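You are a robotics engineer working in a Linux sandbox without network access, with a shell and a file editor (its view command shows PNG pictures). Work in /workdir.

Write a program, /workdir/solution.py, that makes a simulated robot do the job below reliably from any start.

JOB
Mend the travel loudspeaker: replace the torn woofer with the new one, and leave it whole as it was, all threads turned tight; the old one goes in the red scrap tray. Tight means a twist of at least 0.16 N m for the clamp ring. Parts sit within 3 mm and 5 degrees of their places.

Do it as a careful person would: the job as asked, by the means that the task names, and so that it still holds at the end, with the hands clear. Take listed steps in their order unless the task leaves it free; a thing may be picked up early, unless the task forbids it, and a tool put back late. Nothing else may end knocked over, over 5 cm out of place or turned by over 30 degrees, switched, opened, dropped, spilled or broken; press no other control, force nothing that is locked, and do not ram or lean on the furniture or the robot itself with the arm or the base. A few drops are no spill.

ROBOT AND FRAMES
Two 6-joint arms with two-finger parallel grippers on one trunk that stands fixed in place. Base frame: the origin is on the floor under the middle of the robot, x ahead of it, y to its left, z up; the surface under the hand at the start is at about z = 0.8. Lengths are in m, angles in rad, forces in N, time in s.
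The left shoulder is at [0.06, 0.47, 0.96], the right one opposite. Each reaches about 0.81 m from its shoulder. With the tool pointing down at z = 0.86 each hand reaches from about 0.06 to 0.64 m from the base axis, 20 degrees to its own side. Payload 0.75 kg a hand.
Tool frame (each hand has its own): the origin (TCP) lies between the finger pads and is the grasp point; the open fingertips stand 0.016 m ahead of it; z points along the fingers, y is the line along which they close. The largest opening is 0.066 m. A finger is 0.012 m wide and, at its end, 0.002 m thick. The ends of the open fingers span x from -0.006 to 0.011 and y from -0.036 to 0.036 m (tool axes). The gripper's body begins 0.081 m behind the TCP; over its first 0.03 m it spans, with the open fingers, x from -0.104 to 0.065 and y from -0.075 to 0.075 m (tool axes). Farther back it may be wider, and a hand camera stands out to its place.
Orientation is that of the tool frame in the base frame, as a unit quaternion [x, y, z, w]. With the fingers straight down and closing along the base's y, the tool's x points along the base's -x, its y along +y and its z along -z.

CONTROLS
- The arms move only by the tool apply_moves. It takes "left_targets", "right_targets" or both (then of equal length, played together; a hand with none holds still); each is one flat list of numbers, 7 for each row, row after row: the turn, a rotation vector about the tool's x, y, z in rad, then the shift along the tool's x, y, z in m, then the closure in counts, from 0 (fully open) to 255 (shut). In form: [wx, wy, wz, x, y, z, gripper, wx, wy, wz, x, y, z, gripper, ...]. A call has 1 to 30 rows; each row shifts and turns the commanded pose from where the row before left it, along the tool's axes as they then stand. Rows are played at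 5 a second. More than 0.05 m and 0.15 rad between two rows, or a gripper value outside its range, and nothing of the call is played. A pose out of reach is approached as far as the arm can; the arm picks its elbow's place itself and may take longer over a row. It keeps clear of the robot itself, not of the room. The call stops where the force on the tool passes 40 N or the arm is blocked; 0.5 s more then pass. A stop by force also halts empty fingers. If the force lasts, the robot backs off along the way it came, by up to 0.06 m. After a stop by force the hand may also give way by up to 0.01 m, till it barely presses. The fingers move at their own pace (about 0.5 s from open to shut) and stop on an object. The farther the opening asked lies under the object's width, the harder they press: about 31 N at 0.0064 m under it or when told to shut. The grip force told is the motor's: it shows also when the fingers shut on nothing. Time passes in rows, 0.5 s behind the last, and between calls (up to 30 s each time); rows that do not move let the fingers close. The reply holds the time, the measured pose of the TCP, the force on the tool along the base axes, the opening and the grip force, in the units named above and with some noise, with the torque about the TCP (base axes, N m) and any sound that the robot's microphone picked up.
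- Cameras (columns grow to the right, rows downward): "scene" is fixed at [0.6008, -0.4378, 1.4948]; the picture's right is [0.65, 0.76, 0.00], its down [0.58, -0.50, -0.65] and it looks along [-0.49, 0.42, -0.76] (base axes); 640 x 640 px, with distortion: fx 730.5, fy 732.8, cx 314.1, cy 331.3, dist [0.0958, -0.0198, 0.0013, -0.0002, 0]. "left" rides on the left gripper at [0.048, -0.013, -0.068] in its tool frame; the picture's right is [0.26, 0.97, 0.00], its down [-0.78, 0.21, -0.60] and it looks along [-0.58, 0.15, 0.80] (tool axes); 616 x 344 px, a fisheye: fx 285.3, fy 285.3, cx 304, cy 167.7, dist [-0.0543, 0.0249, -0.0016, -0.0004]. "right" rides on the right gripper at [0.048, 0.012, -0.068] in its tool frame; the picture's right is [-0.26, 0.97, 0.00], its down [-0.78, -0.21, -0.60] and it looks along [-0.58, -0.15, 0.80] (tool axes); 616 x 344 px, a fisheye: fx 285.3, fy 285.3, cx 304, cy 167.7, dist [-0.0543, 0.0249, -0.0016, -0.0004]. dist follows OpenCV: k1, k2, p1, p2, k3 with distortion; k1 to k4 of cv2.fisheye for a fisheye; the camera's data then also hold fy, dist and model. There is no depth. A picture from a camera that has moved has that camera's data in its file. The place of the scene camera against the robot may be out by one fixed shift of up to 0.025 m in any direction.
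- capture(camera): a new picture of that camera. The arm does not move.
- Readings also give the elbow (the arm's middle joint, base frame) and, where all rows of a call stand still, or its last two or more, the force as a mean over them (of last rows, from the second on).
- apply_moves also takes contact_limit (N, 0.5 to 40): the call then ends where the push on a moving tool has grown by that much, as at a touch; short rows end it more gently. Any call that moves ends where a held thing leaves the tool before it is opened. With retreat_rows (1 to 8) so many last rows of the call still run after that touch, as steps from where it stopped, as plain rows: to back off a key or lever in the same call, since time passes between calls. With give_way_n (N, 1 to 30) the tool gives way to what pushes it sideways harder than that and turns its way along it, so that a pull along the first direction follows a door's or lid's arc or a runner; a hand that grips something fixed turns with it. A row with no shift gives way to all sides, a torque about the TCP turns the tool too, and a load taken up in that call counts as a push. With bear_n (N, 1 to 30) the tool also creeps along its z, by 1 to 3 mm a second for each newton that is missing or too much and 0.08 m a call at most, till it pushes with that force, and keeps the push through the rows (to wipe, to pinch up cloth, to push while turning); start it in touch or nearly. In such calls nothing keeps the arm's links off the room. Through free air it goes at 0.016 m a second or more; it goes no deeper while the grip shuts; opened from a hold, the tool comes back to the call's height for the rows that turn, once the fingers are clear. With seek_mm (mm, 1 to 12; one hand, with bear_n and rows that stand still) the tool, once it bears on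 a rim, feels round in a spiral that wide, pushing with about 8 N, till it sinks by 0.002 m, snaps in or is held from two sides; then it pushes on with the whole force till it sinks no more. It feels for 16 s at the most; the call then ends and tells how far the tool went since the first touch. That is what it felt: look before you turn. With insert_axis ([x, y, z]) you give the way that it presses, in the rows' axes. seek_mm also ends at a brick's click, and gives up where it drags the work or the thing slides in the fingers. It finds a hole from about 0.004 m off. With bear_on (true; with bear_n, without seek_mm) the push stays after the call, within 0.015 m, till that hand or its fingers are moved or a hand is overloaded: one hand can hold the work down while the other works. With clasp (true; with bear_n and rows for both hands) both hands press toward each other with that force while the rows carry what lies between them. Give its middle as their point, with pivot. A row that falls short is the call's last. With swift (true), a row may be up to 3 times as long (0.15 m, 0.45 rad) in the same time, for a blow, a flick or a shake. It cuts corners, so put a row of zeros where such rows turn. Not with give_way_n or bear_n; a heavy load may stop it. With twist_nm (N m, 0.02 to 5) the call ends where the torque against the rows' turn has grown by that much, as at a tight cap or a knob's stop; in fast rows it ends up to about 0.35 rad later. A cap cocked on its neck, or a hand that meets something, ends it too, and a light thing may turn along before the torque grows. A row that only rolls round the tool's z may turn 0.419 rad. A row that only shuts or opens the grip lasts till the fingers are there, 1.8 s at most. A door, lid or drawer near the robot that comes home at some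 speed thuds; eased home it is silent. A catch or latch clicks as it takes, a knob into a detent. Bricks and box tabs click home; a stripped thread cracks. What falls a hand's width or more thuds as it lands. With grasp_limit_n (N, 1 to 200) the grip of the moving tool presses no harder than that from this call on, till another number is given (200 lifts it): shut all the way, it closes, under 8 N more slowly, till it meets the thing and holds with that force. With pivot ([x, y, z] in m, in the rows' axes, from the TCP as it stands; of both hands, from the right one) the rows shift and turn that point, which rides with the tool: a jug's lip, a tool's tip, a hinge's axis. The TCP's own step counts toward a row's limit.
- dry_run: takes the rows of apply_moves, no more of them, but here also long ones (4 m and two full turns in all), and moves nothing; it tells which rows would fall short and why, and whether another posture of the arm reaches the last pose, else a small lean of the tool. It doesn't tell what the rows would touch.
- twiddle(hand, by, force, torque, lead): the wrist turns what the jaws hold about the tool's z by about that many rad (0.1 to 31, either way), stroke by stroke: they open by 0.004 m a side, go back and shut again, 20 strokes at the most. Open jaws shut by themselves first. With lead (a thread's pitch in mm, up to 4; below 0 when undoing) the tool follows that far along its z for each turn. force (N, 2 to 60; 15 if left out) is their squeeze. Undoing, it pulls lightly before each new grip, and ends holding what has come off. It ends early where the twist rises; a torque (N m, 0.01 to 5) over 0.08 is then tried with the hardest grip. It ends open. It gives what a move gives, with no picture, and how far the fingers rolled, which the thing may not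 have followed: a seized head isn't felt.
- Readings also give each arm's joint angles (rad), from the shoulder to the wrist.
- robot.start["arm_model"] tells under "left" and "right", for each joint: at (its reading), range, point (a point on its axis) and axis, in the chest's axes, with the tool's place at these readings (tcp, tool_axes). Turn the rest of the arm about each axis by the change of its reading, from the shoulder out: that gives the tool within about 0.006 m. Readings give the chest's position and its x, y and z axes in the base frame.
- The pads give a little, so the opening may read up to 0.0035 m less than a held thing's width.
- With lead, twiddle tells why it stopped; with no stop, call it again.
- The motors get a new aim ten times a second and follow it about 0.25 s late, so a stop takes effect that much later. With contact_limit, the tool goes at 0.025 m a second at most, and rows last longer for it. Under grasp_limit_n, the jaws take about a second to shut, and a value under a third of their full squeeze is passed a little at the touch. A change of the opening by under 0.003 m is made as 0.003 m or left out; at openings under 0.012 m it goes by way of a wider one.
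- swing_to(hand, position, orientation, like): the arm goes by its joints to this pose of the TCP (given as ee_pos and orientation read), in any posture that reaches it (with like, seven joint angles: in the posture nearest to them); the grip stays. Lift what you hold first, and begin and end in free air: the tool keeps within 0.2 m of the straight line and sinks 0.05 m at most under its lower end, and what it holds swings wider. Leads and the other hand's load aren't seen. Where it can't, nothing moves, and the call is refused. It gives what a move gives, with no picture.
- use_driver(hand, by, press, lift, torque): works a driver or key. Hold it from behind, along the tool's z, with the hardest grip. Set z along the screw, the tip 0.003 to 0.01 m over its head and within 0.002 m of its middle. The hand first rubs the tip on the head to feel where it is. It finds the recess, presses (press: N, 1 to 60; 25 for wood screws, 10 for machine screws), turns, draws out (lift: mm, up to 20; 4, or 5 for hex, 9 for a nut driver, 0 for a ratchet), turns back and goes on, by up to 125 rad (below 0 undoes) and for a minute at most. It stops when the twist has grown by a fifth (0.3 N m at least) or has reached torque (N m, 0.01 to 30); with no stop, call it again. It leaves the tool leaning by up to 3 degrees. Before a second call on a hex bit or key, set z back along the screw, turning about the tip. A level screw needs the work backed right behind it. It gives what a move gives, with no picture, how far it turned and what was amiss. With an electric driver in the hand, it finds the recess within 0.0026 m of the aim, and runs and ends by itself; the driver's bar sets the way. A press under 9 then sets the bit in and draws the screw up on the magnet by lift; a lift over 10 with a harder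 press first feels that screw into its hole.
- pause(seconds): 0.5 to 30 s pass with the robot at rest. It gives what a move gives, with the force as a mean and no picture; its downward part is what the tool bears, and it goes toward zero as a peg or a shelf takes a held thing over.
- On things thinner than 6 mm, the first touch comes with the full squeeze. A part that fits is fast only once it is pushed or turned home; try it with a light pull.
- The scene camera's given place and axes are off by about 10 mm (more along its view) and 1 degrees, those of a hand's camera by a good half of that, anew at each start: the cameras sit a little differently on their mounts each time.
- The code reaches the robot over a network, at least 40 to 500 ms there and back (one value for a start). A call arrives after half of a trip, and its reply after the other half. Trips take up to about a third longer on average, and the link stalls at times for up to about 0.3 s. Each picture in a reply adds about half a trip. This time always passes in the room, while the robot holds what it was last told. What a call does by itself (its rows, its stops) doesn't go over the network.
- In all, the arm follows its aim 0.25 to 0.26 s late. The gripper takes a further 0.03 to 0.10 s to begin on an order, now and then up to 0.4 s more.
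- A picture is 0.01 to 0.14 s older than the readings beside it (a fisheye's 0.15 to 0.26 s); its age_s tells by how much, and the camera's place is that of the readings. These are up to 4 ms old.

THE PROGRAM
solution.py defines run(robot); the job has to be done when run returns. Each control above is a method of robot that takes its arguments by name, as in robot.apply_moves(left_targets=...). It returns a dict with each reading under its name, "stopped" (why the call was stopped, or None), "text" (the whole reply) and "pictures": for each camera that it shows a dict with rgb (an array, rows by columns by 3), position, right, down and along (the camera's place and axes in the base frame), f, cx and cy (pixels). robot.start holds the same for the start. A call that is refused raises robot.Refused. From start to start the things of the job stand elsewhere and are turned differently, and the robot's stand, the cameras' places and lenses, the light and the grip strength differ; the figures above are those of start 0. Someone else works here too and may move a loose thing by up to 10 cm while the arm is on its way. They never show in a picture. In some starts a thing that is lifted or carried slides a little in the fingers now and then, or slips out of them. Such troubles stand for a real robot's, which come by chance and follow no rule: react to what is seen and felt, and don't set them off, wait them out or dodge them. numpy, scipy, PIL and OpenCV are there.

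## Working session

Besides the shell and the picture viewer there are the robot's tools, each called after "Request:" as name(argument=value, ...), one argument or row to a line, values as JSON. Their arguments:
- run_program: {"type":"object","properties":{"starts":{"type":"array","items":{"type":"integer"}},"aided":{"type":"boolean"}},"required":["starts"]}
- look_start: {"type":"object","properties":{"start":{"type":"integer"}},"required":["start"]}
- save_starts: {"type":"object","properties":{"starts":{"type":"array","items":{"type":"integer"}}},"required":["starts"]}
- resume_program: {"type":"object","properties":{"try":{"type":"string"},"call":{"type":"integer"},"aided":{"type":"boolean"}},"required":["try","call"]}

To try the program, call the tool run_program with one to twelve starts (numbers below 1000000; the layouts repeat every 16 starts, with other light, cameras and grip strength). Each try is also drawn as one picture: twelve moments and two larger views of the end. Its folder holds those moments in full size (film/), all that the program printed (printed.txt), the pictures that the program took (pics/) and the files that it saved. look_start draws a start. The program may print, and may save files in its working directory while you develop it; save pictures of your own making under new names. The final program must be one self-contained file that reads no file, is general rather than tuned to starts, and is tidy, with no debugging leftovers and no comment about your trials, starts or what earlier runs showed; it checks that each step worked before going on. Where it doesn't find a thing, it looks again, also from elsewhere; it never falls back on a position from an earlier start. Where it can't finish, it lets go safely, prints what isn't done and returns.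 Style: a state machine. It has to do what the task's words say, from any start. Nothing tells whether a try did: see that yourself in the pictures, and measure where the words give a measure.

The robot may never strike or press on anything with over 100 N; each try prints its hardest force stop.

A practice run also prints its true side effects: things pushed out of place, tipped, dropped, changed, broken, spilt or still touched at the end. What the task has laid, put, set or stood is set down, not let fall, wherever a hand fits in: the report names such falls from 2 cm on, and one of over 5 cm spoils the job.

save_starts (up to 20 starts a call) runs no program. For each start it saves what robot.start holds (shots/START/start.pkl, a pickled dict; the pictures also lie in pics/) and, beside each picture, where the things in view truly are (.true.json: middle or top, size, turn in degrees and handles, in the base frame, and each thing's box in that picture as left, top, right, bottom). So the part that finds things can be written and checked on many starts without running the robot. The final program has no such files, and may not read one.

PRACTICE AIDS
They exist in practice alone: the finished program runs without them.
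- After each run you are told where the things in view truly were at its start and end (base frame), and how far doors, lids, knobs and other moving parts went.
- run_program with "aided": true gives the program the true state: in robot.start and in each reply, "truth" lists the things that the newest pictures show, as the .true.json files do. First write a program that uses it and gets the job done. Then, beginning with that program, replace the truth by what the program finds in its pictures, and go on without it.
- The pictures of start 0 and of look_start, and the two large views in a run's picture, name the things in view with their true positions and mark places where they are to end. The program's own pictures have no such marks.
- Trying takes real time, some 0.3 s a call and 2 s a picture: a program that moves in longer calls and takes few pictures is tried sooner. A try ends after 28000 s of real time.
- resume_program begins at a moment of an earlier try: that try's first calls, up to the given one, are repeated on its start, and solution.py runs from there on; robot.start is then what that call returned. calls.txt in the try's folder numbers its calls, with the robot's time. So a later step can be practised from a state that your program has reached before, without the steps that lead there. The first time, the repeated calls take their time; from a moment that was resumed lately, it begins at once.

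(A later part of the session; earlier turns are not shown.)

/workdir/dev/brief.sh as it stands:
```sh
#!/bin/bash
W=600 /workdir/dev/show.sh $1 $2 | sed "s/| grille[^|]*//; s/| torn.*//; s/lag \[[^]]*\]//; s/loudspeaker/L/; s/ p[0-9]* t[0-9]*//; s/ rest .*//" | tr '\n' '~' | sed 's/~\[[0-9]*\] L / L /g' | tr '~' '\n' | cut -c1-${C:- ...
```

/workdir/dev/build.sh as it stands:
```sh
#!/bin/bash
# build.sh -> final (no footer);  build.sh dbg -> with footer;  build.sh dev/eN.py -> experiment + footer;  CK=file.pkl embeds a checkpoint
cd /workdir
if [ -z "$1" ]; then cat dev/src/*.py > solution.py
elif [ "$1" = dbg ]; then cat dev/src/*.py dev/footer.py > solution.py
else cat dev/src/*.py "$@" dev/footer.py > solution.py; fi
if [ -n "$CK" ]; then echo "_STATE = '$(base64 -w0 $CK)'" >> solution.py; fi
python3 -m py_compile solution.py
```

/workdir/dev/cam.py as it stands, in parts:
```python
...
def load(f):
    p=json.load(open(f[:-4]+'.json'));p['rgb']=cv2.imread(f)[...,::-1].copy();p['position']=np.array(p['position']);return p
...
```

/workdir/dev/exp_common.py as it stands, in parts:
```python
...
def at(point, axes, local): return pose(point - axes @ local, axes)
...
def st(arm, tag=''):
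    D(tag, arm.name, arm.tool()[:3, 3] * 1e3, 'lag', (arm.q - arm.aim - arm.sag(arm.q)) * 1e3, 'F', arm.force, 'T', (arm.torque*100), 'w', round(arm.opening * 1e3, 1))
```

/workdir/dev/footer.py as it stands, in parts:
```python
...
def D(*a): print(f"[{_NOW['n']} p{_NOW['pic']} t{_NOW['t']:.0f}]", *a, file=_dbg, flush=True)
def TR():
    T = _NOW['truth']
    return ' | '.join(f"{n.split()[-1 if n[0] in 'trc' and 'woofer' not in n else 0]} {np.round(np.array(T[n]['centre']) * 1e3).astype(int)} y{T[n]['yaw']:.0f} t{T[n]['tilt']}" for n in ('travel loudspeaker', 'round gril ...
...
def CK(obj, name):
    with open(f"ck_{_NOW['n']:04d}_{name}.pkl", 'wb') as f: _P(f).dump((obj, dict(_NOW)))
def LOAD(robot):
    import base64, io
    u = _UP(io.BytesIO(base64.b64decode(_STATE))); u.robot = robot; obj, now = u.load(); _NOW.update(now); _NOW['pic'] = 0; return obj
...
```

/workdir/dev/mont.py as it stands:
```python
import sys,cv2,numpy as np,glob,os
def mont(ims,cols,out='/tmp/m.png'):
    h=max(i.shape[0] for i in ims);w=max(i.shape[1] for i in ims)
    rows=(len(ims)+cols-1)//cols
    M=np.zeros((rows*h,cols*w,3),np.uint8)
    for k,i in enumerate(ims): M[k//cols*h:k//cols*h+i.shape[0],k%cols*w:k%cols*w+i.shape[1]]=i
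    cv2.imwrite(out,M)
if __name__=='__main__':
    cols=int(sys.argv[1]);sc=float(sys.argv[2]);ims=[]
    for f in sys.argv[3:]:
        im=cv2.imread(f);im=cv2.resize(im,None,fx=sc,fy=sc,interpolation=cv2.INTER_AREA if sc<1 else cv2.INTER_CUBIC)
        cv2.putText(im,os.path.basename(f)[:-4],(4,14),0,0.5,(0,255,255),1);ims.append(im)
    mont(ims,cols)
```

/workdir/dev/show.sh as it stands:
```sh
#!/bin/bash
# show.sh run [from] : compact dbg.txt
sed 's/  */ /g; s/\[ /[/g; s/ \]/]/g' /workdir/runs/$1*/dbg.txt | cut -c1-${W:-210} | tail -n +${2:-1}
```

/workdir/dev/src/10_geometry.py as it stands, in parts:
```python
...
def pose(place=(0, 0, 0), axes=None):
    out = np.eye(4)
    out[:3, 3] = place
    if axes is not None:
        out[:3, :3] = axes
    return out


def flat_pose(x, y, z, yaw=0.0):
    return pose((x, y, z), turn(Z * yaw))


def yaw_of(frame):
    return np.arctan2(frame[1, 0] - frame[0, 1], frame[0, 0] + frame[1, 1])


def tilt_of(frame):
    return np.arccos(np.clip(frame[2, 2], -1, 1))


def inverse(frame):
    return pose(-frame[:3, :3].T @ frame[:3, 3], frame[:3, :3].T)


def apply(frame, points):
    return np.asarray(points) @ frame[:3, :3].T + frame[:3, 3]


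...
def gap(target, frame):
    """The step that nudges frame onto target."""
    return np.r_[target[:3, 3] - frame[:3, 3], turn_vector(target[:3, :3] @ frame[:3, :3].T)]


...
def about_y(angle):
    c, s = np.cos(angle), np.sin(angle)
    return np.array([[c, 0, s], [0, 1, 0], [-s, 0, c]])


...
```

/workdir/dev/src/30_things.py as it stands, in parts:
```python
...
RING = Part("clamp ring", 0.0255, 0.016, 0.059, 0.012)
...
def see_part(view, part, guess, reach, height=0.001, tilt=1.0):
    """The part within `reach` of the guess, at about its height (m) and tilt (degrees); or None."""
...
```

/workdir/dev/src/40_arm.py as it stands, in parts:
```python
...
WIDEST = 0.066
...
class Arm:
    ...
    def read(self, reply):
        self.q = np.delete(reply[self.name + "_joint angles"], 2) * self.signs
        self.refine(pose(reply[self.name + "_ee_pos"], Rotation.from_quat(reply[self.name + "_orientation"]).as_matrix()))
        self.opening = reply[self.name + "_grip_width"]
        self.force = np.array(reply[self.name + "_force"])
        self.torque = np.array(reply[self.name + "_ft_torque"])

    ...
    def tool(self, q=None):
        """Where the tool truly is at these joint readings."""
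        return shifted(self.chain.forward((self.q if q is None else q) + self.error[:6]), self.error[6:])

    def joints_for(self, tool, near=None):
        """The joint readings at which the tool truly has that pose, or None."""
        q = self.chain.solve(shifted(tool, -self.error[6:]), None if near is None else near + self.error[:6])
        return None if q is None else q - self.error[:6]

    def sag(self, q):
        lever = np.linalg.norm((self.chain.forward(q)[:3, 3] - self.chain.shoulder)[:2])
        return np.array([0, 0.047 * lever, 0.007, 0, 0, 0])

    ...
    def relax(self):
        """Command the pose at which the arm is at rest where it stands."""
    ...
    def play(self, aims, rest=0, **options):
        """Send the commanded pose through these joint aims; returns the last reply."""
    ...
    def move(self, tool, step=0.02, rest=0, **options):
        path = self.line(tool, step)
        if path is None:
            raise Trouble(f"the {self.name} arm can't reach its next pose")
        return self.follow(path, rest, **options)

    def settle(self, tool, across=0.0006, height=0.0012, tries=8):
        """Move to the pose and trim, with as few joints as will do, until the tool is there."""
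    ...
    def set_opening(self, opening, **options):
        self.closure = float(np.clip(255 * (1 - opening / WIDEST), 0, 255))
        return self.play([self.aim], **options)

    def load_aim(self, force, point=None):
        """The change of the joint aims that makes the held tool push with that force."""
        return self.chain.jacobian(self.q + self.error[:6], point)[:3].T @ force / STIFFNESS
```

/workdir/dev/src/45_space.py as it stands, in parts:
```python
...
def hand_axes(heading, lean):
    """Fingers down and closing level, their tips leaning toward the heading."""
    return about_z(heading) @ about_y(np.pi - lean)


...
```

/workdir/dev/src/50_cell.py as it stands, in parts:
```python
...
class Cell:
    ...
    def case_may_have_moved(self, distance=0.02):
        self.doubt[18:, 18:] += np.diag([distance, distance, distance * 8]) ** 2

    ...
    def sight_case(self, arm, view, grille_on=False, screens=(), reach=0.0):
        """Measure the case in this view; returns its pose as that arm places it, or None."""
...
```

Request:
resume_program(
  try="runs/013_start12",
  call=249,
  aided=true,
)

```text
start 12: the program ran to its end; ended at 405 s after 52 calls; force stops 0; side effects: ts ring is still touched; picture: runs/014_start12/film.png
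truly, at the start (base frame, m): travel loudspeaker middle [0.349, -0.016, 0.824], turned -83.0 degrees; new woofer middle [0.248, 0.019, 0.812], turned 157.0 degrees; clamp ring middle [0.345, 0.015, 0.851], turned -83.0 degrees; round grille middle [0.345, 0.015, 0.852], turned -83.0 degrees; torn woofer middle [0.345, 0.015, 0.843], turned -83.0 degrees; red scrap tray top [0.34, 0.14, 0.804], turned -87.0 degrees; scrap tray middle [0.34, 0.14, 0.812], turned -87.0 degrees; index card middle [0.59, 0.165, 0.801], turned 0.0 degrees; rubber stamp middle [0.695, 0.135, 0.833], turned -90.0 degrees; fault note middle [0.66, 0.02, 0.802], turned -82.0 degrees; bottom cover middle [0.651, -0.1, 0.802], turned -88.0 degrees; ink pad middle [0.75, 0.195, 0.805], turned -90.0 degrees
truly, at the end (base frame, m): travel loudspeaker middle [0.352, -0.011, 0.824], turned -76.0 degrees; new woofer middle [0.344, 0.018, 0.843], turned 156.0 degrees; clamp ring middle [0.342, 0.018, 0.868], turned 100.0 degrees; round grille middle [0.452, 0.042, 0.81], turned -83.0 degrees; torn woofer middle [0.34, 0.144, 0.816], turned -77.0 degrees; red scrap tray top [0.34, 0.14, 0.804], turned -87.0 degrees; scrap tray middle [0.34, 0.14, 0.812], turned -87.0 degrees; index card middle [0.59, 0.165, 0.801], turned 0.0 degrees; bottom cover middle [0.651, -0.1, 0.802], turned -88.0 degrees; screw tray middle [0.6, -0.405, 0.804], turned -90.0 degrees; battery link middle [0.624, -0.439, 0.804], turned -82.0 degrees; board screw middle [0.614, -0.378, 0.805], turned -50.0 degrees; board screw middle [0.614, -0.359, 0.805], turned -90.0 degrees; board screw middle [0.63, -0.382, 0.805], turned 30.0 degrees; board screw middle [0.63, -0.363, 0.805], turned -10.0 degrees; right-channel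 speaker middle [0.702, -0.392, 0.805], turned -90.0 degrees
```

```bash
cd /workdir; W=260 dev/show.sh 014 | sed 's/| grille[^|]*//; s/| torn[^|]*//; s/ rest .*//'; ls runs/014_start12 runs/014_start12/pics | grep -v json | tr '\n' ' '; python3 dev/mont.py 3 0.75 $(ls runs/014_start12/pics/*_left.png | tail -12)
```

```text
[251 p1 t352] see [245.5 15.7 826.5] 1.0
[253 p2 t353] see [245.4 15.5 826.2] 1.0
[256 p2 t356] settle left 3 True [0.7 -0.6 0.9 -0.4 0.1 0.1]
[257 p2 t358] shut left [247.5 12.5 836.4] lag [0.3 -0.1 -8.1 2.6 0.3 -0.8] F [2.7 -4.2 3.2] T [9. 5. -2.] w 38.5
[257 p2 t358] held [3.8 -0. 10.2]
[259 p3 t360] held [4. -0.2 10.3] 0.5442765750760034 1.0
[261 p4 t362] learn left 90 0.49 miss [-0.3 -0.9 0.1 0.1 -0.3 0.]
[261 p4 t362] loudspeaker [351 -11 824] y-76 t0 | ring [463 128 808] y100 t0 | new [344 21 871] y156 t1
[261 p4 t362] held [3.6 -0.8 10.3] 0.9416714873207696 1.0
[263 p4 t364] settle left 2 True [-0.1 0.7 0.4 -0.1 0.1 0.]
[264 p5 t364] learn left 96 0.52 miss [-0.1 -0. -0.1 0.2 -0.3 0.1]
[273 p5 t374] settle left 9 False [-0.1 0.1 0.7 -0. -0.9 -0.1]
[273 p5 t374] left [344.7 11.1 869.4] lag [-0.2 0.1 -9.4 2.1 12.7 1.1] F [-0.1 -0.8 1.6] T [13. 14. 0.] w 38.5
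[274 p6 t374] loudspeaker [351 -11 824] y-76 t0 | ring [463 128 808] y100 t0 | new [344 18 845] y156 t1
[275 p6 t376] down left [345.1 11. 867.6] lag [-1.9 -27.4 6.1 2.2 5.2 -4.4] F [-2.7 4.6 3.2] T [11. 4. -8.] w 38.5
[276 p7 t376] loudspeaker [352 -11 824] y-76 t0 | ring [463 128 808] y100 t0 | new [344 18 844] y156 t0
[278 p7 t378] open left [344.2 10.2 867.6] lag [-0.9 0.7 -1. 0.6 1.9 -1.8] F [0.5 -0.1 -0.3] T [-7. -6. -1.] w 65.5
[279 p8 t378] loudspeaker [352 -11 824] y-76 t0 | ring [463 128 808] y100 t0 | new [344 18 843] y156 t0
[279 p8 t378] learn left 101 0.56 miss [0.5 -0.1 0.2 0.2 -0.2 -0.1]
[279 p8 t378] in case [0. -0.3 57.1 0.1 -0. 0.]
[281 p9 t379] learn left 177 0.9 miss [-0.3 0.1 0.9 0.3 -0. 0.]
[281 p9 t379] in case [-0.1 -0.4 57.1 -0.3 -0. 5.5]
[281 p9 t379] q [-0.7 0.7 1.1 -0. 1.4 -2.4]
[284 p10 t386] see [464.3 122.2 815.4] 1.0
[286 p11 t388] see [464.2 122.4 815.] 0.9900990099009901
[290 p11 t393] settle left 4 True [0.1 0.5 -0.5 0.4 -0.1 -0.2]
[291 p11 t394] shut left [464.2 124. 818.4] lag [0.4 1.1 -11.7 -1.9 6.6 0.1] F [3.2 -2.8 1.3] T [8. 12. -2.] w 49.5
[291 p11 t394] held [1.6 0.1 3.4]
[293 p12 t396] held [2.6 -0. 3.4] 1.8417787078856014 0.7128712871287128
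[295 p13 t399] learn left 58 1.02 miss [0.2 0.6 -0.6 -0.1 0.1 -0.]
[295 p13 t399] loudspeaker [352 -11 824] y-76 t0 | ring [339 18 875] y100 t1 | new [344 18 843] y156 t0
[295 p13 t399] held [2.2 -0.3 3.1] 0.37613925779134455 0.87
[300 p13 t404] settle left 5 True [-0.5 -0.2 -0.4 -0.4 -0.4 0.2]
[301 p14 t404] loudspeaker [352 -11 824] y-76 t0 | ring [342 18 868] y100 t1 | new [344 18 843] y156 t0
runs/014_start12: calls.txt ck_0301_ring_over.pkl dbg.txt film film.png log.pkl pics printed.txt solution.py  runs/014_start12/pics: 290_left.png 292_left.png 294_left.png 300_left.png 302_left.png 306_left.png 316_left.png 318_left.png 321_left.png 323_left.png 327_left.png 329_left.png 336_left.png 338_left.png 344_left.png 
```

View /tmp/m.png

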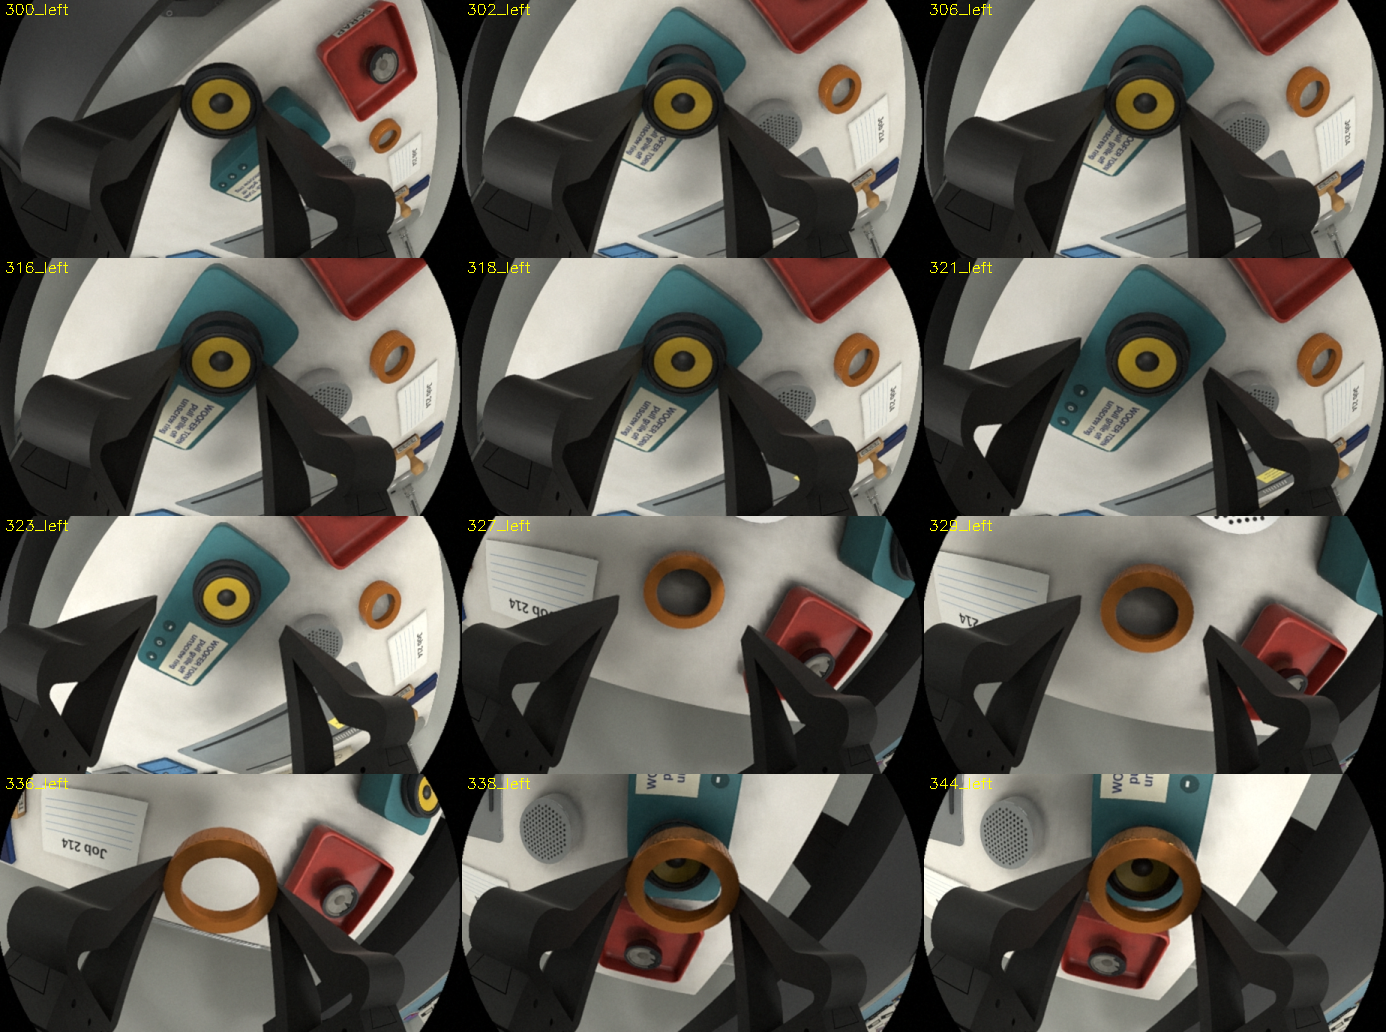

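```bash
cd /workdir; cat > dev/e13.py <<'EOF'
J6 = np.eye(6)[5]
def level(f): return flat_pose(*f[:3, 3], yaw_of(f))
def look(c, P, held=None):
    v = P.look(); D(TR())
    if held is not None:
        s = see_part(v, RING, P.tool() @ held, 0.006, 0.002, 3)
        if s: D('held', (inverse(P.tool()) @ s.frame)[:3, 3] * 1e3, round(np.degrees(tilt_of(s.frame)), 1), round(s.share, 2), 'in case', gap(s.frame, c.case)[:3] * 1e3)
def run(robot):
    c = LOAD(robot); P = c.left; held, axes, S = c.held, c.axes, c.S
    P.settle(at(apply(S, Z * 0.067), axes, held[:3, 3])); st(P); look(c, P, held)
    P.move(at(apply(S, Z * 0.062), axes, held[:3, 3]), step=0.003, rest=1); st(P, 'down'); look(c, P, held)
    P.play([P.q - P.sag(P.q) + P.load_aim(-Z * 11)], rest=1); st(P, 'press'); look(c, P, held)
    for stroke in range(6):
        if stroke:
            P.set_opening(WIDEST); P.play([P.aim - J6 * (P.q[5] + 2.85)], rest=1)
            v = P.look(); S = c.sight_case(P, v) or c.case if False else c.sight_case(P, v)
            if S is None: S = c.case
            s = see_part(v, RING, S @ pose(Z * 0.061), 0.006, 0.002, 3); D('ring in case', gap(s.frame, S) * _U, s.share)
            axes = hand_axes(yaw_of(P.tool() @ pose(axes=about_y(np.pi))), 0)
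            P.settle(at(apply(S, Z * 0.048), axes, Z * 0.016 + X * 0.001))
            P.set_opening(0.0); st(P, 'shut')
            P.play([P.q - P.sag(P.q) + P.load_aim(-Z * 9)], rest=1); st(P, 'press')
        n = 3; way = 2.85 - P.q[5]
        for i in range(n):
            r = P.play(np.linspace(P.aim, P.aim + J6 * way / n, 14)[1:], rest=1, twist_nm=0.12); st(P, 'roll'); D(round(P.q[5], 2))
            if r['stopped']: break
        look(c, P, held)
        if r['stopped']: break
        P.play([P.q - P.sag(P.q)], rest=1)
    CK(c, 'snug')
EOF
CK=runs/014_start12/ck_0301_ring_over.pkl dev/build.sh dev/exp_common.py dev/e13.py; tail -2 runs/014_start12/calls.txt | cut -c1-150
```

```text
300 404.2 s apply_moves
301 404.4 s capture
```

Request:
resume_program(
  try="runs/014_start12",
  call=301,
  aided=true,
)

```text
start 12: the program ran to its end; ended at 444 s after 26 calls; force stops 0; side effects: ts ring is still touched; picture: runs/015_start12/film.png
truly, at the start (base frame, m): travel loudspeaker middle [0.349, -0.016, 0.824], turned -83.0 degrees; new woofer middle [0.248, 0.019, 0.812], turned 157.0 degrees; clamp ring middle [0.345, 0.015, 0.851], turned -83.0 degrees; round grille middle [0.345, 0.015, 0.852], turned -83.0 degrees; torn woofer middle [0.345, 0.015, 0.843], turned -83.0 degrees; red scrap tray top [0.34, 0.14, 0.804], turned -87.0 degrees; scrap tray middle [0.34, 0.14, 0.812], turned -87.0 degrees; index card middle [0.59, 0.165, 0.801], turned 0.0 degrees; rubber stamp middle [0.695, 0.135, 0.833], turned -90.0 degrees; fault note middle [0.66, 0.02, 0.802], turned -82.0 degrees; bottom cover middle [0.651, -0.1, 0.802], turned -88.0 degrees; ink pad middle [0.75, 0.195, 0.805], turned -90.0 degrees
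truly, at the end (base frame, m): travel loudspeaker middle [0.36, -0.004, 0.824], turned -69.0 degrees; new woofer middle [0.349, 0.025, 0.844], turned 178.0 degrees; clamp ring middle [0.349, 0.025, 0.854], turned 33.0 degrees; round grille middle [0.452, 0.042, 0.81], turned -83.0 degrees; torn woofer middle [0.34, 0.144, 0.816], turned -77.0 degrees; red scrap tray top [0.34, 0.14, 0.804], turned -87.0 degrees; scrap tray middle [0.34, 0.14, 0.812], turned -87.0 degrees; index card middle [0.59, 0.165, 0.801], turned 0.0 degrees; fault note middle [0.66, 0.02, 0.802], turned -82.0 degrees; bottom cover middle [0.651, -0.1, 0.802], turned -88.0 degrees; screw tray middle [0.6, -0.405, 0.804], turned -90.0 degrees; battery link middle [0.624, -0.439, 0.804], turned -82.0 degrees; board screw middle [0.614, -0.378, 0.805], turned -50.0 degrees; board screw middle [0.614, -0.359, 0.805], turned -90.0 degrees; rubber stamp middle [0.695, 0.135, 0.833], turned -90.0 degrees; board screw middle [0.63, -0.382, 0.805], turned 30.0 degrees
```

```bash
cd /workdir; W=260 dev/show.sh 015 | sed 's/| grille[^|]*//; s/| torn[^|]*//; s/ rest .*//'; python3 dev/mont.py 3 0.75 $(ls runs/015_start12/pics/*_left.png | tail -6)
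```

```text
[308 p0 t412] settle left 7 True [0.1 0.1 0.2 -0.6 0. 0.]
[308 p0 t412] left [341.7 16. 870.] lag [0.3 -1. 0.7 -2.6 4.2 2.3] F [0.8 -0.8 -0.6] T [6. 7. 0.] w 49.5
[309 p1 t412] loudspeaker [352 -11 824] y-76 t0 | ring [343 19 859] y100 t1 | new [344 18 843] y156 t0
[309 p1 t412] held [2.6 -0.1 2.9] 0.9 0.94 in case [-0.4 0.5 67.]
[310 p1 t413] down left [340.4 15.6 864.1] lag [-0.6 -19.6 8.9 -0.7 -8.2 -3.5] F [-0.6 3.3 -0.5] T [-16. 6. 4.] w 49.1
[311 p2 t413] loudspeaker [349 -13 824] y-76 t0 | ring [342 17 856] y94 t0 | new [342 18 844] y115 t0
[311 p2 t413] held [3.3 -0.1 1.5] 0.6 0.73 in case [-1.5 -0.3 62.5]
[312 p2 t415] press left [340.7 15.7 864.1] lag [0.1 -35.5 -15.8 -0.6 3.2 1.8] F [1.8 0. 13.3] T [-7. 40. -2.] w 49.1
[313 p3 t415] loudspeaker [349 -13 824] y-76 t0 | ring [342 17 856] y94 t0 | new [342 18 844] y115 t0
[313 p3 t415] held [3.3 0. 1.5] 0.5 0.71 in case [-1.5 -0.2 62.4]
[314 p3 t420] roll left [345.2 16.1 863.5] lag [5.5 -36.3 -12.2 5.4 -11.7 -9.2] F [6.7 -5.2 9.6] T [0. 8. 7.] w 49.1
[314 p3 t420] -0.86
[315 p3 t423] roll left [341.5 15.5 862.5] lag [1.7 -34.6 -12. -2.1 -5.1 -1.9] F [2.4 -3.1 12.2] T [0. 28. 3.] w 49.1
[315 p3 t423] 1.0
[316 p3 t427] roll left [340.7 20.5 861.6] lag [3. -35.1 -7.4 4.4 11.7 -8.7] F [-2.9 6.4 17.] T [-4. 1. 6.] w 49.1
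[316 p3 t427] 2.84
[317 p4 t427] loudspeaker [356 -5 824] y-67 t0 | ring [344 23 854] y137 t0 | new [344 24 843] y125 t0
[321 p5 t434] ring in case [0.2 5.4 61.6 0.8 0.4 -0.] 0.97
[323 p5 t436] settle left 2 True [-0.1 0.3 0.3 -0.5 -0.3 0.2]
[324 p5 t438] shut left [342.3 15.6 862.7] lag [1.7 -1.3 6.4 1.9 -1.8 -0.1] F [0.4 -1.7 0.7] T [-7. -2. 0.] w 48.9
[325 p5 t439] press left [342.5 15.9 862.4] lag [0.3 -38.7 6. 0.8 -14.9 -1.4] F [2.3 -2. 11.7] T [-6. 13. -3.] w 48.9
[326 p5 t444] >> apply_moves ['stopped in row 14 (left hand): the torque grew by the amount asked; the commanded pose is now the measured one']
[326 p5 t444] roll left [340.1 18.9 857.9] lag [0. -24.6 -7. 0. 0. 0.] F [1.5 -2.7 2.7] T [14. -4. -15.] w 48.9
[326 p5 t444] -1.16
[327 p6 t444] loudspeaker [360 -4 824] y-69 t0 | ring [349 25 854] y33 t0 | new [349 25 844] y178 t0
```

View /tmp/m.png

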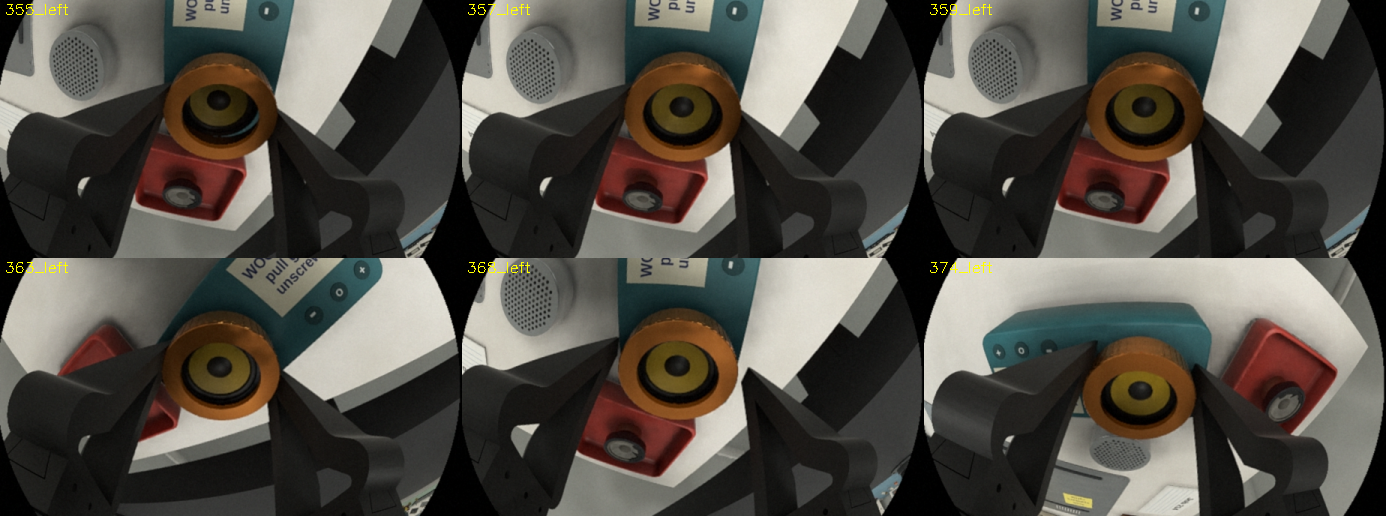

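```bash
cd /workdir
cat > dev/e14.py <<'EOF'
J6 = np.eye(6)[5]
def level(f): return flat_pose(*f[:3, 3], yaw_of(f))
def ring_seen(c, P, guess):
    v = P.look(); D(TR())
    s = see_part(v, RING, guess, 0.01, 0.002, 2)
    D('ring', (inverse(P.tool()) @ s.frame)[:3, 3] * 1e3, round(np.degrees(tilt_of(s.frame)), 1), round(s.share, 2), 'z', round(s.frame[2, 3] * 1e3, 1)); return s.frame, v
def roll(P, centre, angle, step=0.13, **o):
    T, q, aims = P.tool(), P.q, []
    for a in np.linspace(0, angle, int(abs(angle) / step) + 2)[1:]:
        q = P.joints_for(pose(centre) @ flat_pose(0, 0, 0, -a) @ pose(-centre) @ T, q); aims.append(P.aim + q - P.q)
    return P.play(aims, rest=1, **o)
def regrip(c, P, R, q5, press):
    P.play([P.q - P.sag(P.q)], rest=1); P.set_opening(WIDEST); P.play([P.aim + J6 * (q5 - P.q[5])], rest=1)
    R, v = ring_seen(c, P, R); c.case_may_have_moved(0.01); c.case[:2, 3] = R[:2, 3]; S = c.sight_case(P, v, reach=0.015); R, v = ring_seen(c, P, level(R))
    axes = hand_axes(yaw_of(P.tool() @ pose(axes=about_y(np.pi))), 0)
    P.settle(at(R[:3, 3] - Z * 0.012, axes, Z * 0.016))
    P.set_opening(0.0); st(P, 'shut')
    P.play([P.q - P.sag(P.q) + P.load_aim(-Z * press)], rest=1); st(P, 'press')
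    return ring_seen(c, P, level(R))[0]
def run(robot):
    c = LOAD(robot); P = c.left; held, axes, S = c.held, c.axes, c.S
    P.settle(at(apply(S, Z * 0.067), axes, held[:3, 3])); st(P); R, v = ring_seen(c, P, P.tool() @ held)
    for f in (4, 6, 8, 10):
        P.play([P.q - P.sag(P.q) + P.load_aim(-Z * f)], rest=1); st(P, 'press'); R, v = ring_seen(c, P, P.tool() @ held)
    for stroke in range(6):
        R = regrip(c, P, R, -2.85, 9)
        for i in range(3):
            r = roll(P, R[:3, 3], 1.9, twist_nm=0.12); st(P, 'roll'); D(round(P.q[5], 2))
            if r['stopped']: break
        R, v = ring_seen(c, P, level(R))
        if r['stopped']: break
    c.R = R; CK(c, 'snug')
    P.relax(); R = regrip(c, P, R, -1.0, 12)
    for i in range(14):
        P.play([P.aim + J6 * 0.04], rest=2); st(P, 'creep'); P.look(); D(TR())
        if abs(P.torque[2]) > 0.3: break
    c.R = R; CK(c, 'tight')
EOF
CK=runs/014_start12/ck_0301_ring_over.pkl dev/build.sh dev/exp_common.py dev/e14.py
```

```text
(no output)
```

Request:
resume_program(
  try="runs/014_start12",
  call=301,
  aided=true,
)

```text
start 12: the program crashed; ended at 411 s after 8 calls; force stops 1, the hardest at 40 N; side effects: ts ring on the floor; picture: runs/016_start12/film.png
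truly, at the start (base frame, m): travel loudspeaker middle [0.349, -0.016, 0.824], turned -83.0 degrees; new woofer middle [0.248, 0.019, 0.812], turned 157.0 degrees; clamp ring middle [0.345, 0.015, 0.851], turned -83.0 degrees; round grille middle [0.345, 0.015, 0.852], turned -83.0 degrees; torn woofer middle [0.345, 0.015, 0.843], turned -83.0 degrees; red scrap tray top [0.34, 0.14, 0.804], turned -87.0 degrees; scrap tray middle [0.34, 0.14, 0.812], turned -87.0 degrees; index card middle [0.59, 0.165, 0.801], turned 0.0 degrees; rubber stamp middle [0.695, 0.135, 0.833], turned -90.0 degrees; fault note middle [0.66, 0.02, 0.802], turned -82.0 degrees; bottom cover middle [0.651, -0.1, 0.802], turned -88.0 degrees; ink pad middle [0.75, 0.195, 0.805], turned -90.0 degrees
truly, at the end (base frame, m): travel loudspeaker middle [0.369, -0.042, 0.824], turned -85.0 degrees; new woofer middle [0.387, -0.137, 0.815], turned -60.0 degrees; clamp ring middle [0.198, -0.248, 0.189], turned -45.0 degrees; round grille middle [0.452, 0.042, 0.81], turned -83.0 degrees; torn woofer middle [0.34, 0.144, 0.816], turned -77.0 degrees; red scrap tray top [0.34, 0.14, 0.804], turned -87.0 degrees; scrap tray middle [0.34, 0.14, 0.812], turned -87.0 degrees; index card middle [0.59, 0.165, 0.801], turned 0.0 degrees; bottom cover middle [0.651, -0.1, 0.802], turned -88.0 degrees; screw tray middle [0.6, -0.405, 0.804], turned -90.0 degrees; battery link middle [0.624, -0.439, 0.804], turned -82.0 degrees; board screw middle [0.614, -0.378, 0.805], turned -50.0 degrees; board screw middle [0.614, -0.359, 0.805], turned -90.0 degrees; board screw middle [0.63, -0.382, 0.805], turned 30.0 degrees; board screw middle [0.63, -0.363, 0.805], turned -10.0 degrees; right-channel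 speaker middle [0.702, -0.392, 0.805], turned -90.0 degrees
Traceback (most recent call last):
  File "solution.py", line 1146, in run
    try: _run(_Proxy(robot))
         ~~~~^^^^^^^^^^^^^^^
  File "solution.py", line 1078, in run
    P.play([P.q - P.sag(P.q) + P.load_aim(-Z * f)], rest=1); st(P, 'press'); R, v = ring_seen(c, P, P.tool() @ held)
                                                                                    ~~~~~~~~~^^^^^^^^^^^^^^^^^^^^^^^
  File "solution.py", line 1060, in ring_seen
    D('ring', (inverse(P.tool()) @ s.frame)[:3, 3] * 1e3, round(np.degrees(tilt_of(s.frame)), 1), round(s.share, 2), 'z', round(s.frame[2, 3] * 1e3, 1)); return s.frame, v
                                   ^^^^^^^
AttributeError: 'NoneType' object has no attribute 'frame'
```

```bash
cd /workdir; W=260 dev/show.sh 016 | sed 's/| grille[^|]*//; s/| torn[^|]*//; s/ rest .*//' | head -14; python3 - <<'EOF'
import pickle,numpy as np
L,V=pickle.load(open('runs/016_start12/log.pkl','rb'))
for m,k,r in L:
    if m=='apply_moves':
        print(np.round(np.array(k['left_targets']).reshape(-1,7)[:,:6].sum(0)*1e3,1), r['t'], r['left_ee_pos'], r['left_force'], r['left_grip_width'], r['stopped'])
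EOF
python3 dev/mont.py 2 1 $(ls runs/016_start12/pics/*_left.png | tail -3)
```

```text
[306 p0 t410] settle left 5 True [0.3 -0.1 -0.4 -0.3 -0.4 0.2]
[306 p0 t410] left [342. 15.8 869.4] lag [0.2 0.9 -1.3 -1.2 -5.1 0.2] F [1.4 -1.5 -0.7] T [-4. -3. 2.] w 49.5
[307 p1 t410] loudspeaker [352 -11 824] y-76 t0 | ring [343 19 859] y100 t1 | new [344 18 843] y156 t0
[307 p1 t410] ring [2.6 -0.1 2.9] 0.5 0.92 z 866.4
[308 p1 t411] >> apply_moves ['stopped in row 2 (left hand): the force on the tool passed its limit at 40 N (the readings are from after the stop); the commanded pose is now the measured one']
[308 p1 t411] press left [342.2 16.5 869.2] lag [0. -24.7 -7. 0. 0. 0.] F [-1.2 0.8 0.3] T [-6. -6. 0.] w 49.7
[309 p2 t411] loudspeaker [369 -42 824] y-85 t0 | ring [193 -230 536] y-180 t114 | new [395 -136 817] y-128 t167
[309 p2 t411] Traceback (most recent call last):
 File "solution.py", line 1146, in run
 try: _run(_Proxy(robot))
 ~~~~^^^^^^^^^^^^^^^
 File "solution.py", line 1078, in run
 P.play([P.q - P.sag(P.q) + P.load_aim(-Z * f)], rest=1); st(P, 'press'); R, v = ring_seen(c, P, P.tool() @ held)
 ~~~~~~~~~^^^^^^^^^^^^^^^^^^^^^^^
[-22.1 -22.9   1.5  -2.8   0.6  20.5] 405.5 [0.3448, 0.0246, 0.8733] [0.3, -0.1, 0.1] 0.0495 None
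[  3.8 -11.   -2.5  -2.1   1.5  -0.7] 406.5 [0.3446, 0.0263, 0.8727] [-0.6, 2.1, 0.1] 0.0495 None
[17.3 19.8  0.8  1.2 -0.8 -6.8] 407.5 [0.3445, 0.0261, 0.8689] [1.9, -3.5, 0.3] 0.0495 None
[-14.6   3.8   1.8  -0.4   0.1  -0.7] 408.6 [0.3442, 0.026, 0.8689] [0.9, -1.6, 0.0] 0.0495 None
[ 5.6 -4.9 -2.8 -0.1  0.4  0.1] 409.7 [0.3452, 0.0268, 0.8688] [1.4, -1.5, -0.7] 0.0495 None
[ -4.9 -10.5  -1.4  -1.7   0.7   8.7] 411.2 [0.3454, 0.0275, 0.8686] [-1.2, 0.8, 0.3] 0.0497 stopped in row 2 (left hand): the force on the tool passed its limit at 40 N (the readings are from after the stop); the commanded pose is now the measured one
```

View /tmp/m.png

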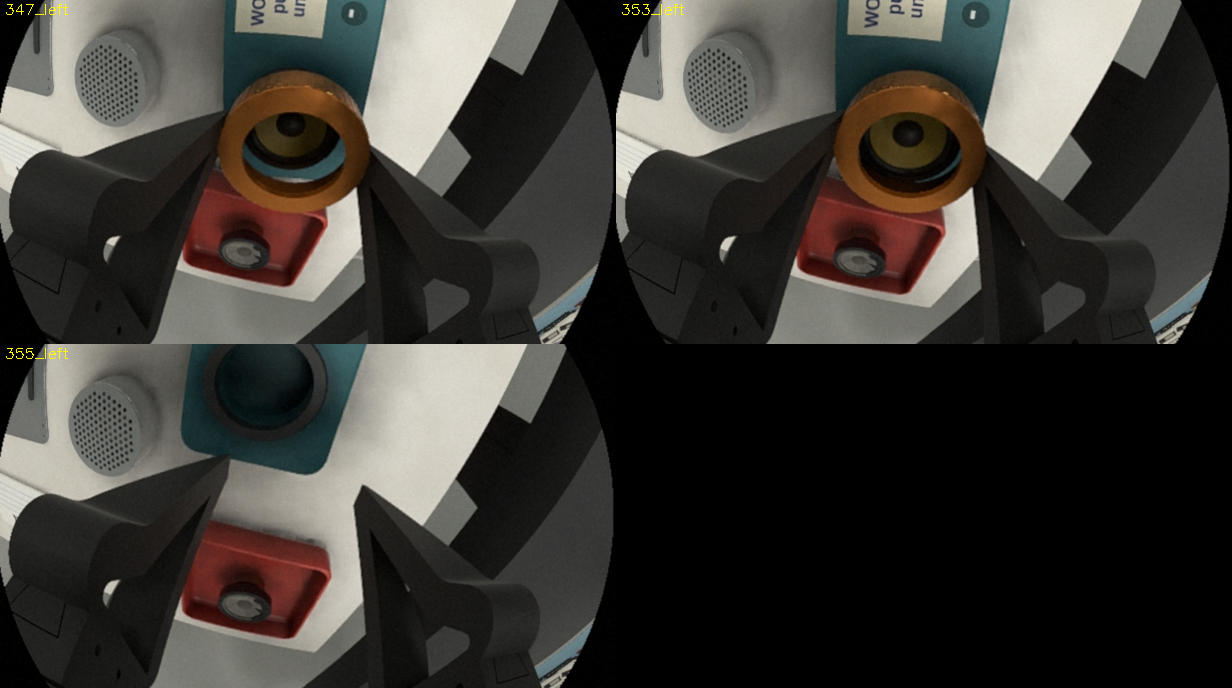

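```bash
cd /workdir
python3 - <<'EOF'
import pickle,numpy as np
L,V=pickle.load(open('runs/015_start12/log.pkl','rb'))
print(V[0][5]['clamp ring']); print(V[1][5]['clamp ring']); print(V[1][5]['new woofer']); print(V[1][5]['travel loudspeaker'])
print([k for k in L[-1][2]]); print([t['name'] for t in L[-1][2]['truth']]); print([t for t in L[-1][2]['truth'] if 'centre' not in t])
EOF
cp dev/e14.py dev/e15.py; python3 - <<'EOF'
s=open('/workdir/dev/e15.py').read()
s=s.replace("""    for f in (4, 6, 8, 10):
        P.play([P.q - P.sag(P.q) + P.load_aim(-Z * f)], rest=1); st(P, 'press'); R, v = ring_seen(c, P, P.tool() @ held)
""","""    P.set_opening(0.056); st(P, 'open'); R, v = ring_seen(c, P, R)
""")
open('/workdir/dev/e15.py','w').write(s)
EOF
CK=runs/014_start12/ck_0301_ring_over.pkl dev/build.sh dev/exp_common.py dev/e15.py
```

```text
{'name': 'clamp ring', 'centre': [0.343, 0.019, 0.859], 'size': [0.051, 0.05, 0.016], 'yaw': 100.0, 'tilt': 1, 'foot_top_z': [0.851, 0.868]}
{'name': 'clamp ring', 'centre': [0.342, 0.017, 0.856], 'size': [0.051, 0.05, 0.016], 'yaw': 94.0, 'tilt': 0, 'foot_top_z': [0.848, 0.864]}
{'name': 'new woofer', 'centre': [0.342, 0.018, 0.844], 'size': [0.04, 0.04, 0.025], 'yaw': 115.0, 'tilt': 0, 'foot_top_z': [0.831, 0.856]}
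{'name': 'travel loudspeaker', 'centre': [0.349, -0.013, 0.824], 'size': [0.132, 0.062, 0.048], 'yaw': -76.0, 'tilt': 0, 'foot_top_z': [0.8, 0.848]}
['stopped', 'text', 'taken', 'truth', 'pictures']
['travel loudspeaker', 'new woofer', 'clamp ring', 'round grille', 'torn woofer', 'red scrap tray', 'scrap tray', 'index card', 'fault note', 'bottom cover', 'screw tray', 'battery link', 'board screw', 'board screw', 'rubber stamp', 'board screw']
[{'name': 'red scrap tray', 'top': [0.34, 0.14, 0.804], 'size': [0.094, 0.094], 'yaw': -87.0}]
```

Request:
resume_program(
  try="runs/014_start12",
  call=301,
  aided=true,
)

```text
start 12: the program crashed; ended at 511 s after 77 calls; force stops 0; side effects: none; picture: runs/017_start12/film.png
truly, at the start (base frame, m): travel loudspeaker middle [0.349, -0.016, 0.824], turned -83.0 degrees; new woofer middle [0.248, 0.019, 0.812], turned 157.0 degrees; clamp ring middle [0.345, 0.015, 0.851], turned -83.0 degrees; round grille middle [0.345, 0.015, 0.852], turned -83.0 degrees; torn woofer middle [0.345, 0.015, 0.843], turned -83.0 degrees; red scrap tray top [0.34, 0.14, 0.804], turned -87.0 degrees; scrap tray middle [0.34, 0.14, 0.812], turned -87.0 degrees; index card middle [0.59, 0.165, 0.801], turned 0.0 degrees; rubber stamp middle [0.695, 0.135, 0.833], turned -90.0 degrees; fault note middle [0.66, 0.02, 0.802], turned -82.0 degrees; bottom cover middle [0.651, -0.1, 0.802], turned -88.0 degrees; ink pad middle [0.75, 0.195, 0.805], turned -90.0 degrees
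truly, at the end (base frame, m): travel loudspeaker middle [0.353, -0.01, 0.824], turned -73.0 degrees; new woofer middle [0.344, 0.02, 0.843], turned -169.0 degrees; clamp ring middle [0.344, 0.02, 0.851], turned 109.0 degrees; round grille middle [0.452, 0.042, 0.81], turned -83.0 degrees; torn woofer middle [0.34, 0.144, 0.816], turned -77.0 degrees; red scrap tray top [0.34, 0.14, 0.804], turned -87.0 degrees; scrap tray middle [0.34, 0.14, 0.812], turned -87.0 degrees; index card middle [0.59, 0.165, 0.801], turned 0.0 degrees; fault note middle [0.66, 0.02, 0.802], turned -82.0 degrees; bottom cover middle [0.651, -0.1, 0.802], turned -88.0 degrees; screw tray middle [0.6, -0.405, 0.804], turned -90.0 degrees; battery link middle [0.624, -0.439, 0.804], turned -82.0 degrees; board screw middle [0.614, -0.378, 0.805], turned -50.0 degrees; board screw middle [0.614, -0.359, 0.805], turned -90.0 degrees; rubber stamp middle [0.695, 0.135, 0.833], turned -90.0 degrees; board screw middle [0.63, -0.382, 0.805], turned 30.0 degrees
Traceback (most recent call last):
  File "solution.py", line 1145, in run
    try: _run(_Proxy(robot))
         ~~~~^^^^^^^^^^^^^^^
  File "solution.py", line 1086, in run
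    P.relax(); R = regrip(c, P, R, -1.0, 12)
                   ~~~~~~^^^^^^^^^^^^^^^^^^^
  File "solution.py", line 1068, in regrip
    R, v = ring_seen(c, P, R); c.case_may_have_moved(0.01); c.case[:2, 3] = R[:2, 3]; S = c.sight_case(P, v, reach=0.015); R, v = ring_seen(c, P, level(R))
           ~~~~~~~~~^^^^^^^^^
  File "solution.py", line 1060, in ring_seen
    D('ring', (inverse(P.tool()) @ s.frame)[:3, 3] * 1e3, round(np.degrees(tilt_of(s.frame)), 1), round(s.share, 2), 'z', round(s.frame[2, 3] * 1e3, 1)); return s.frame, v
                                   ^^^^^^^
AttributeError: 'NoneType' object has no attribute 'frame'
```

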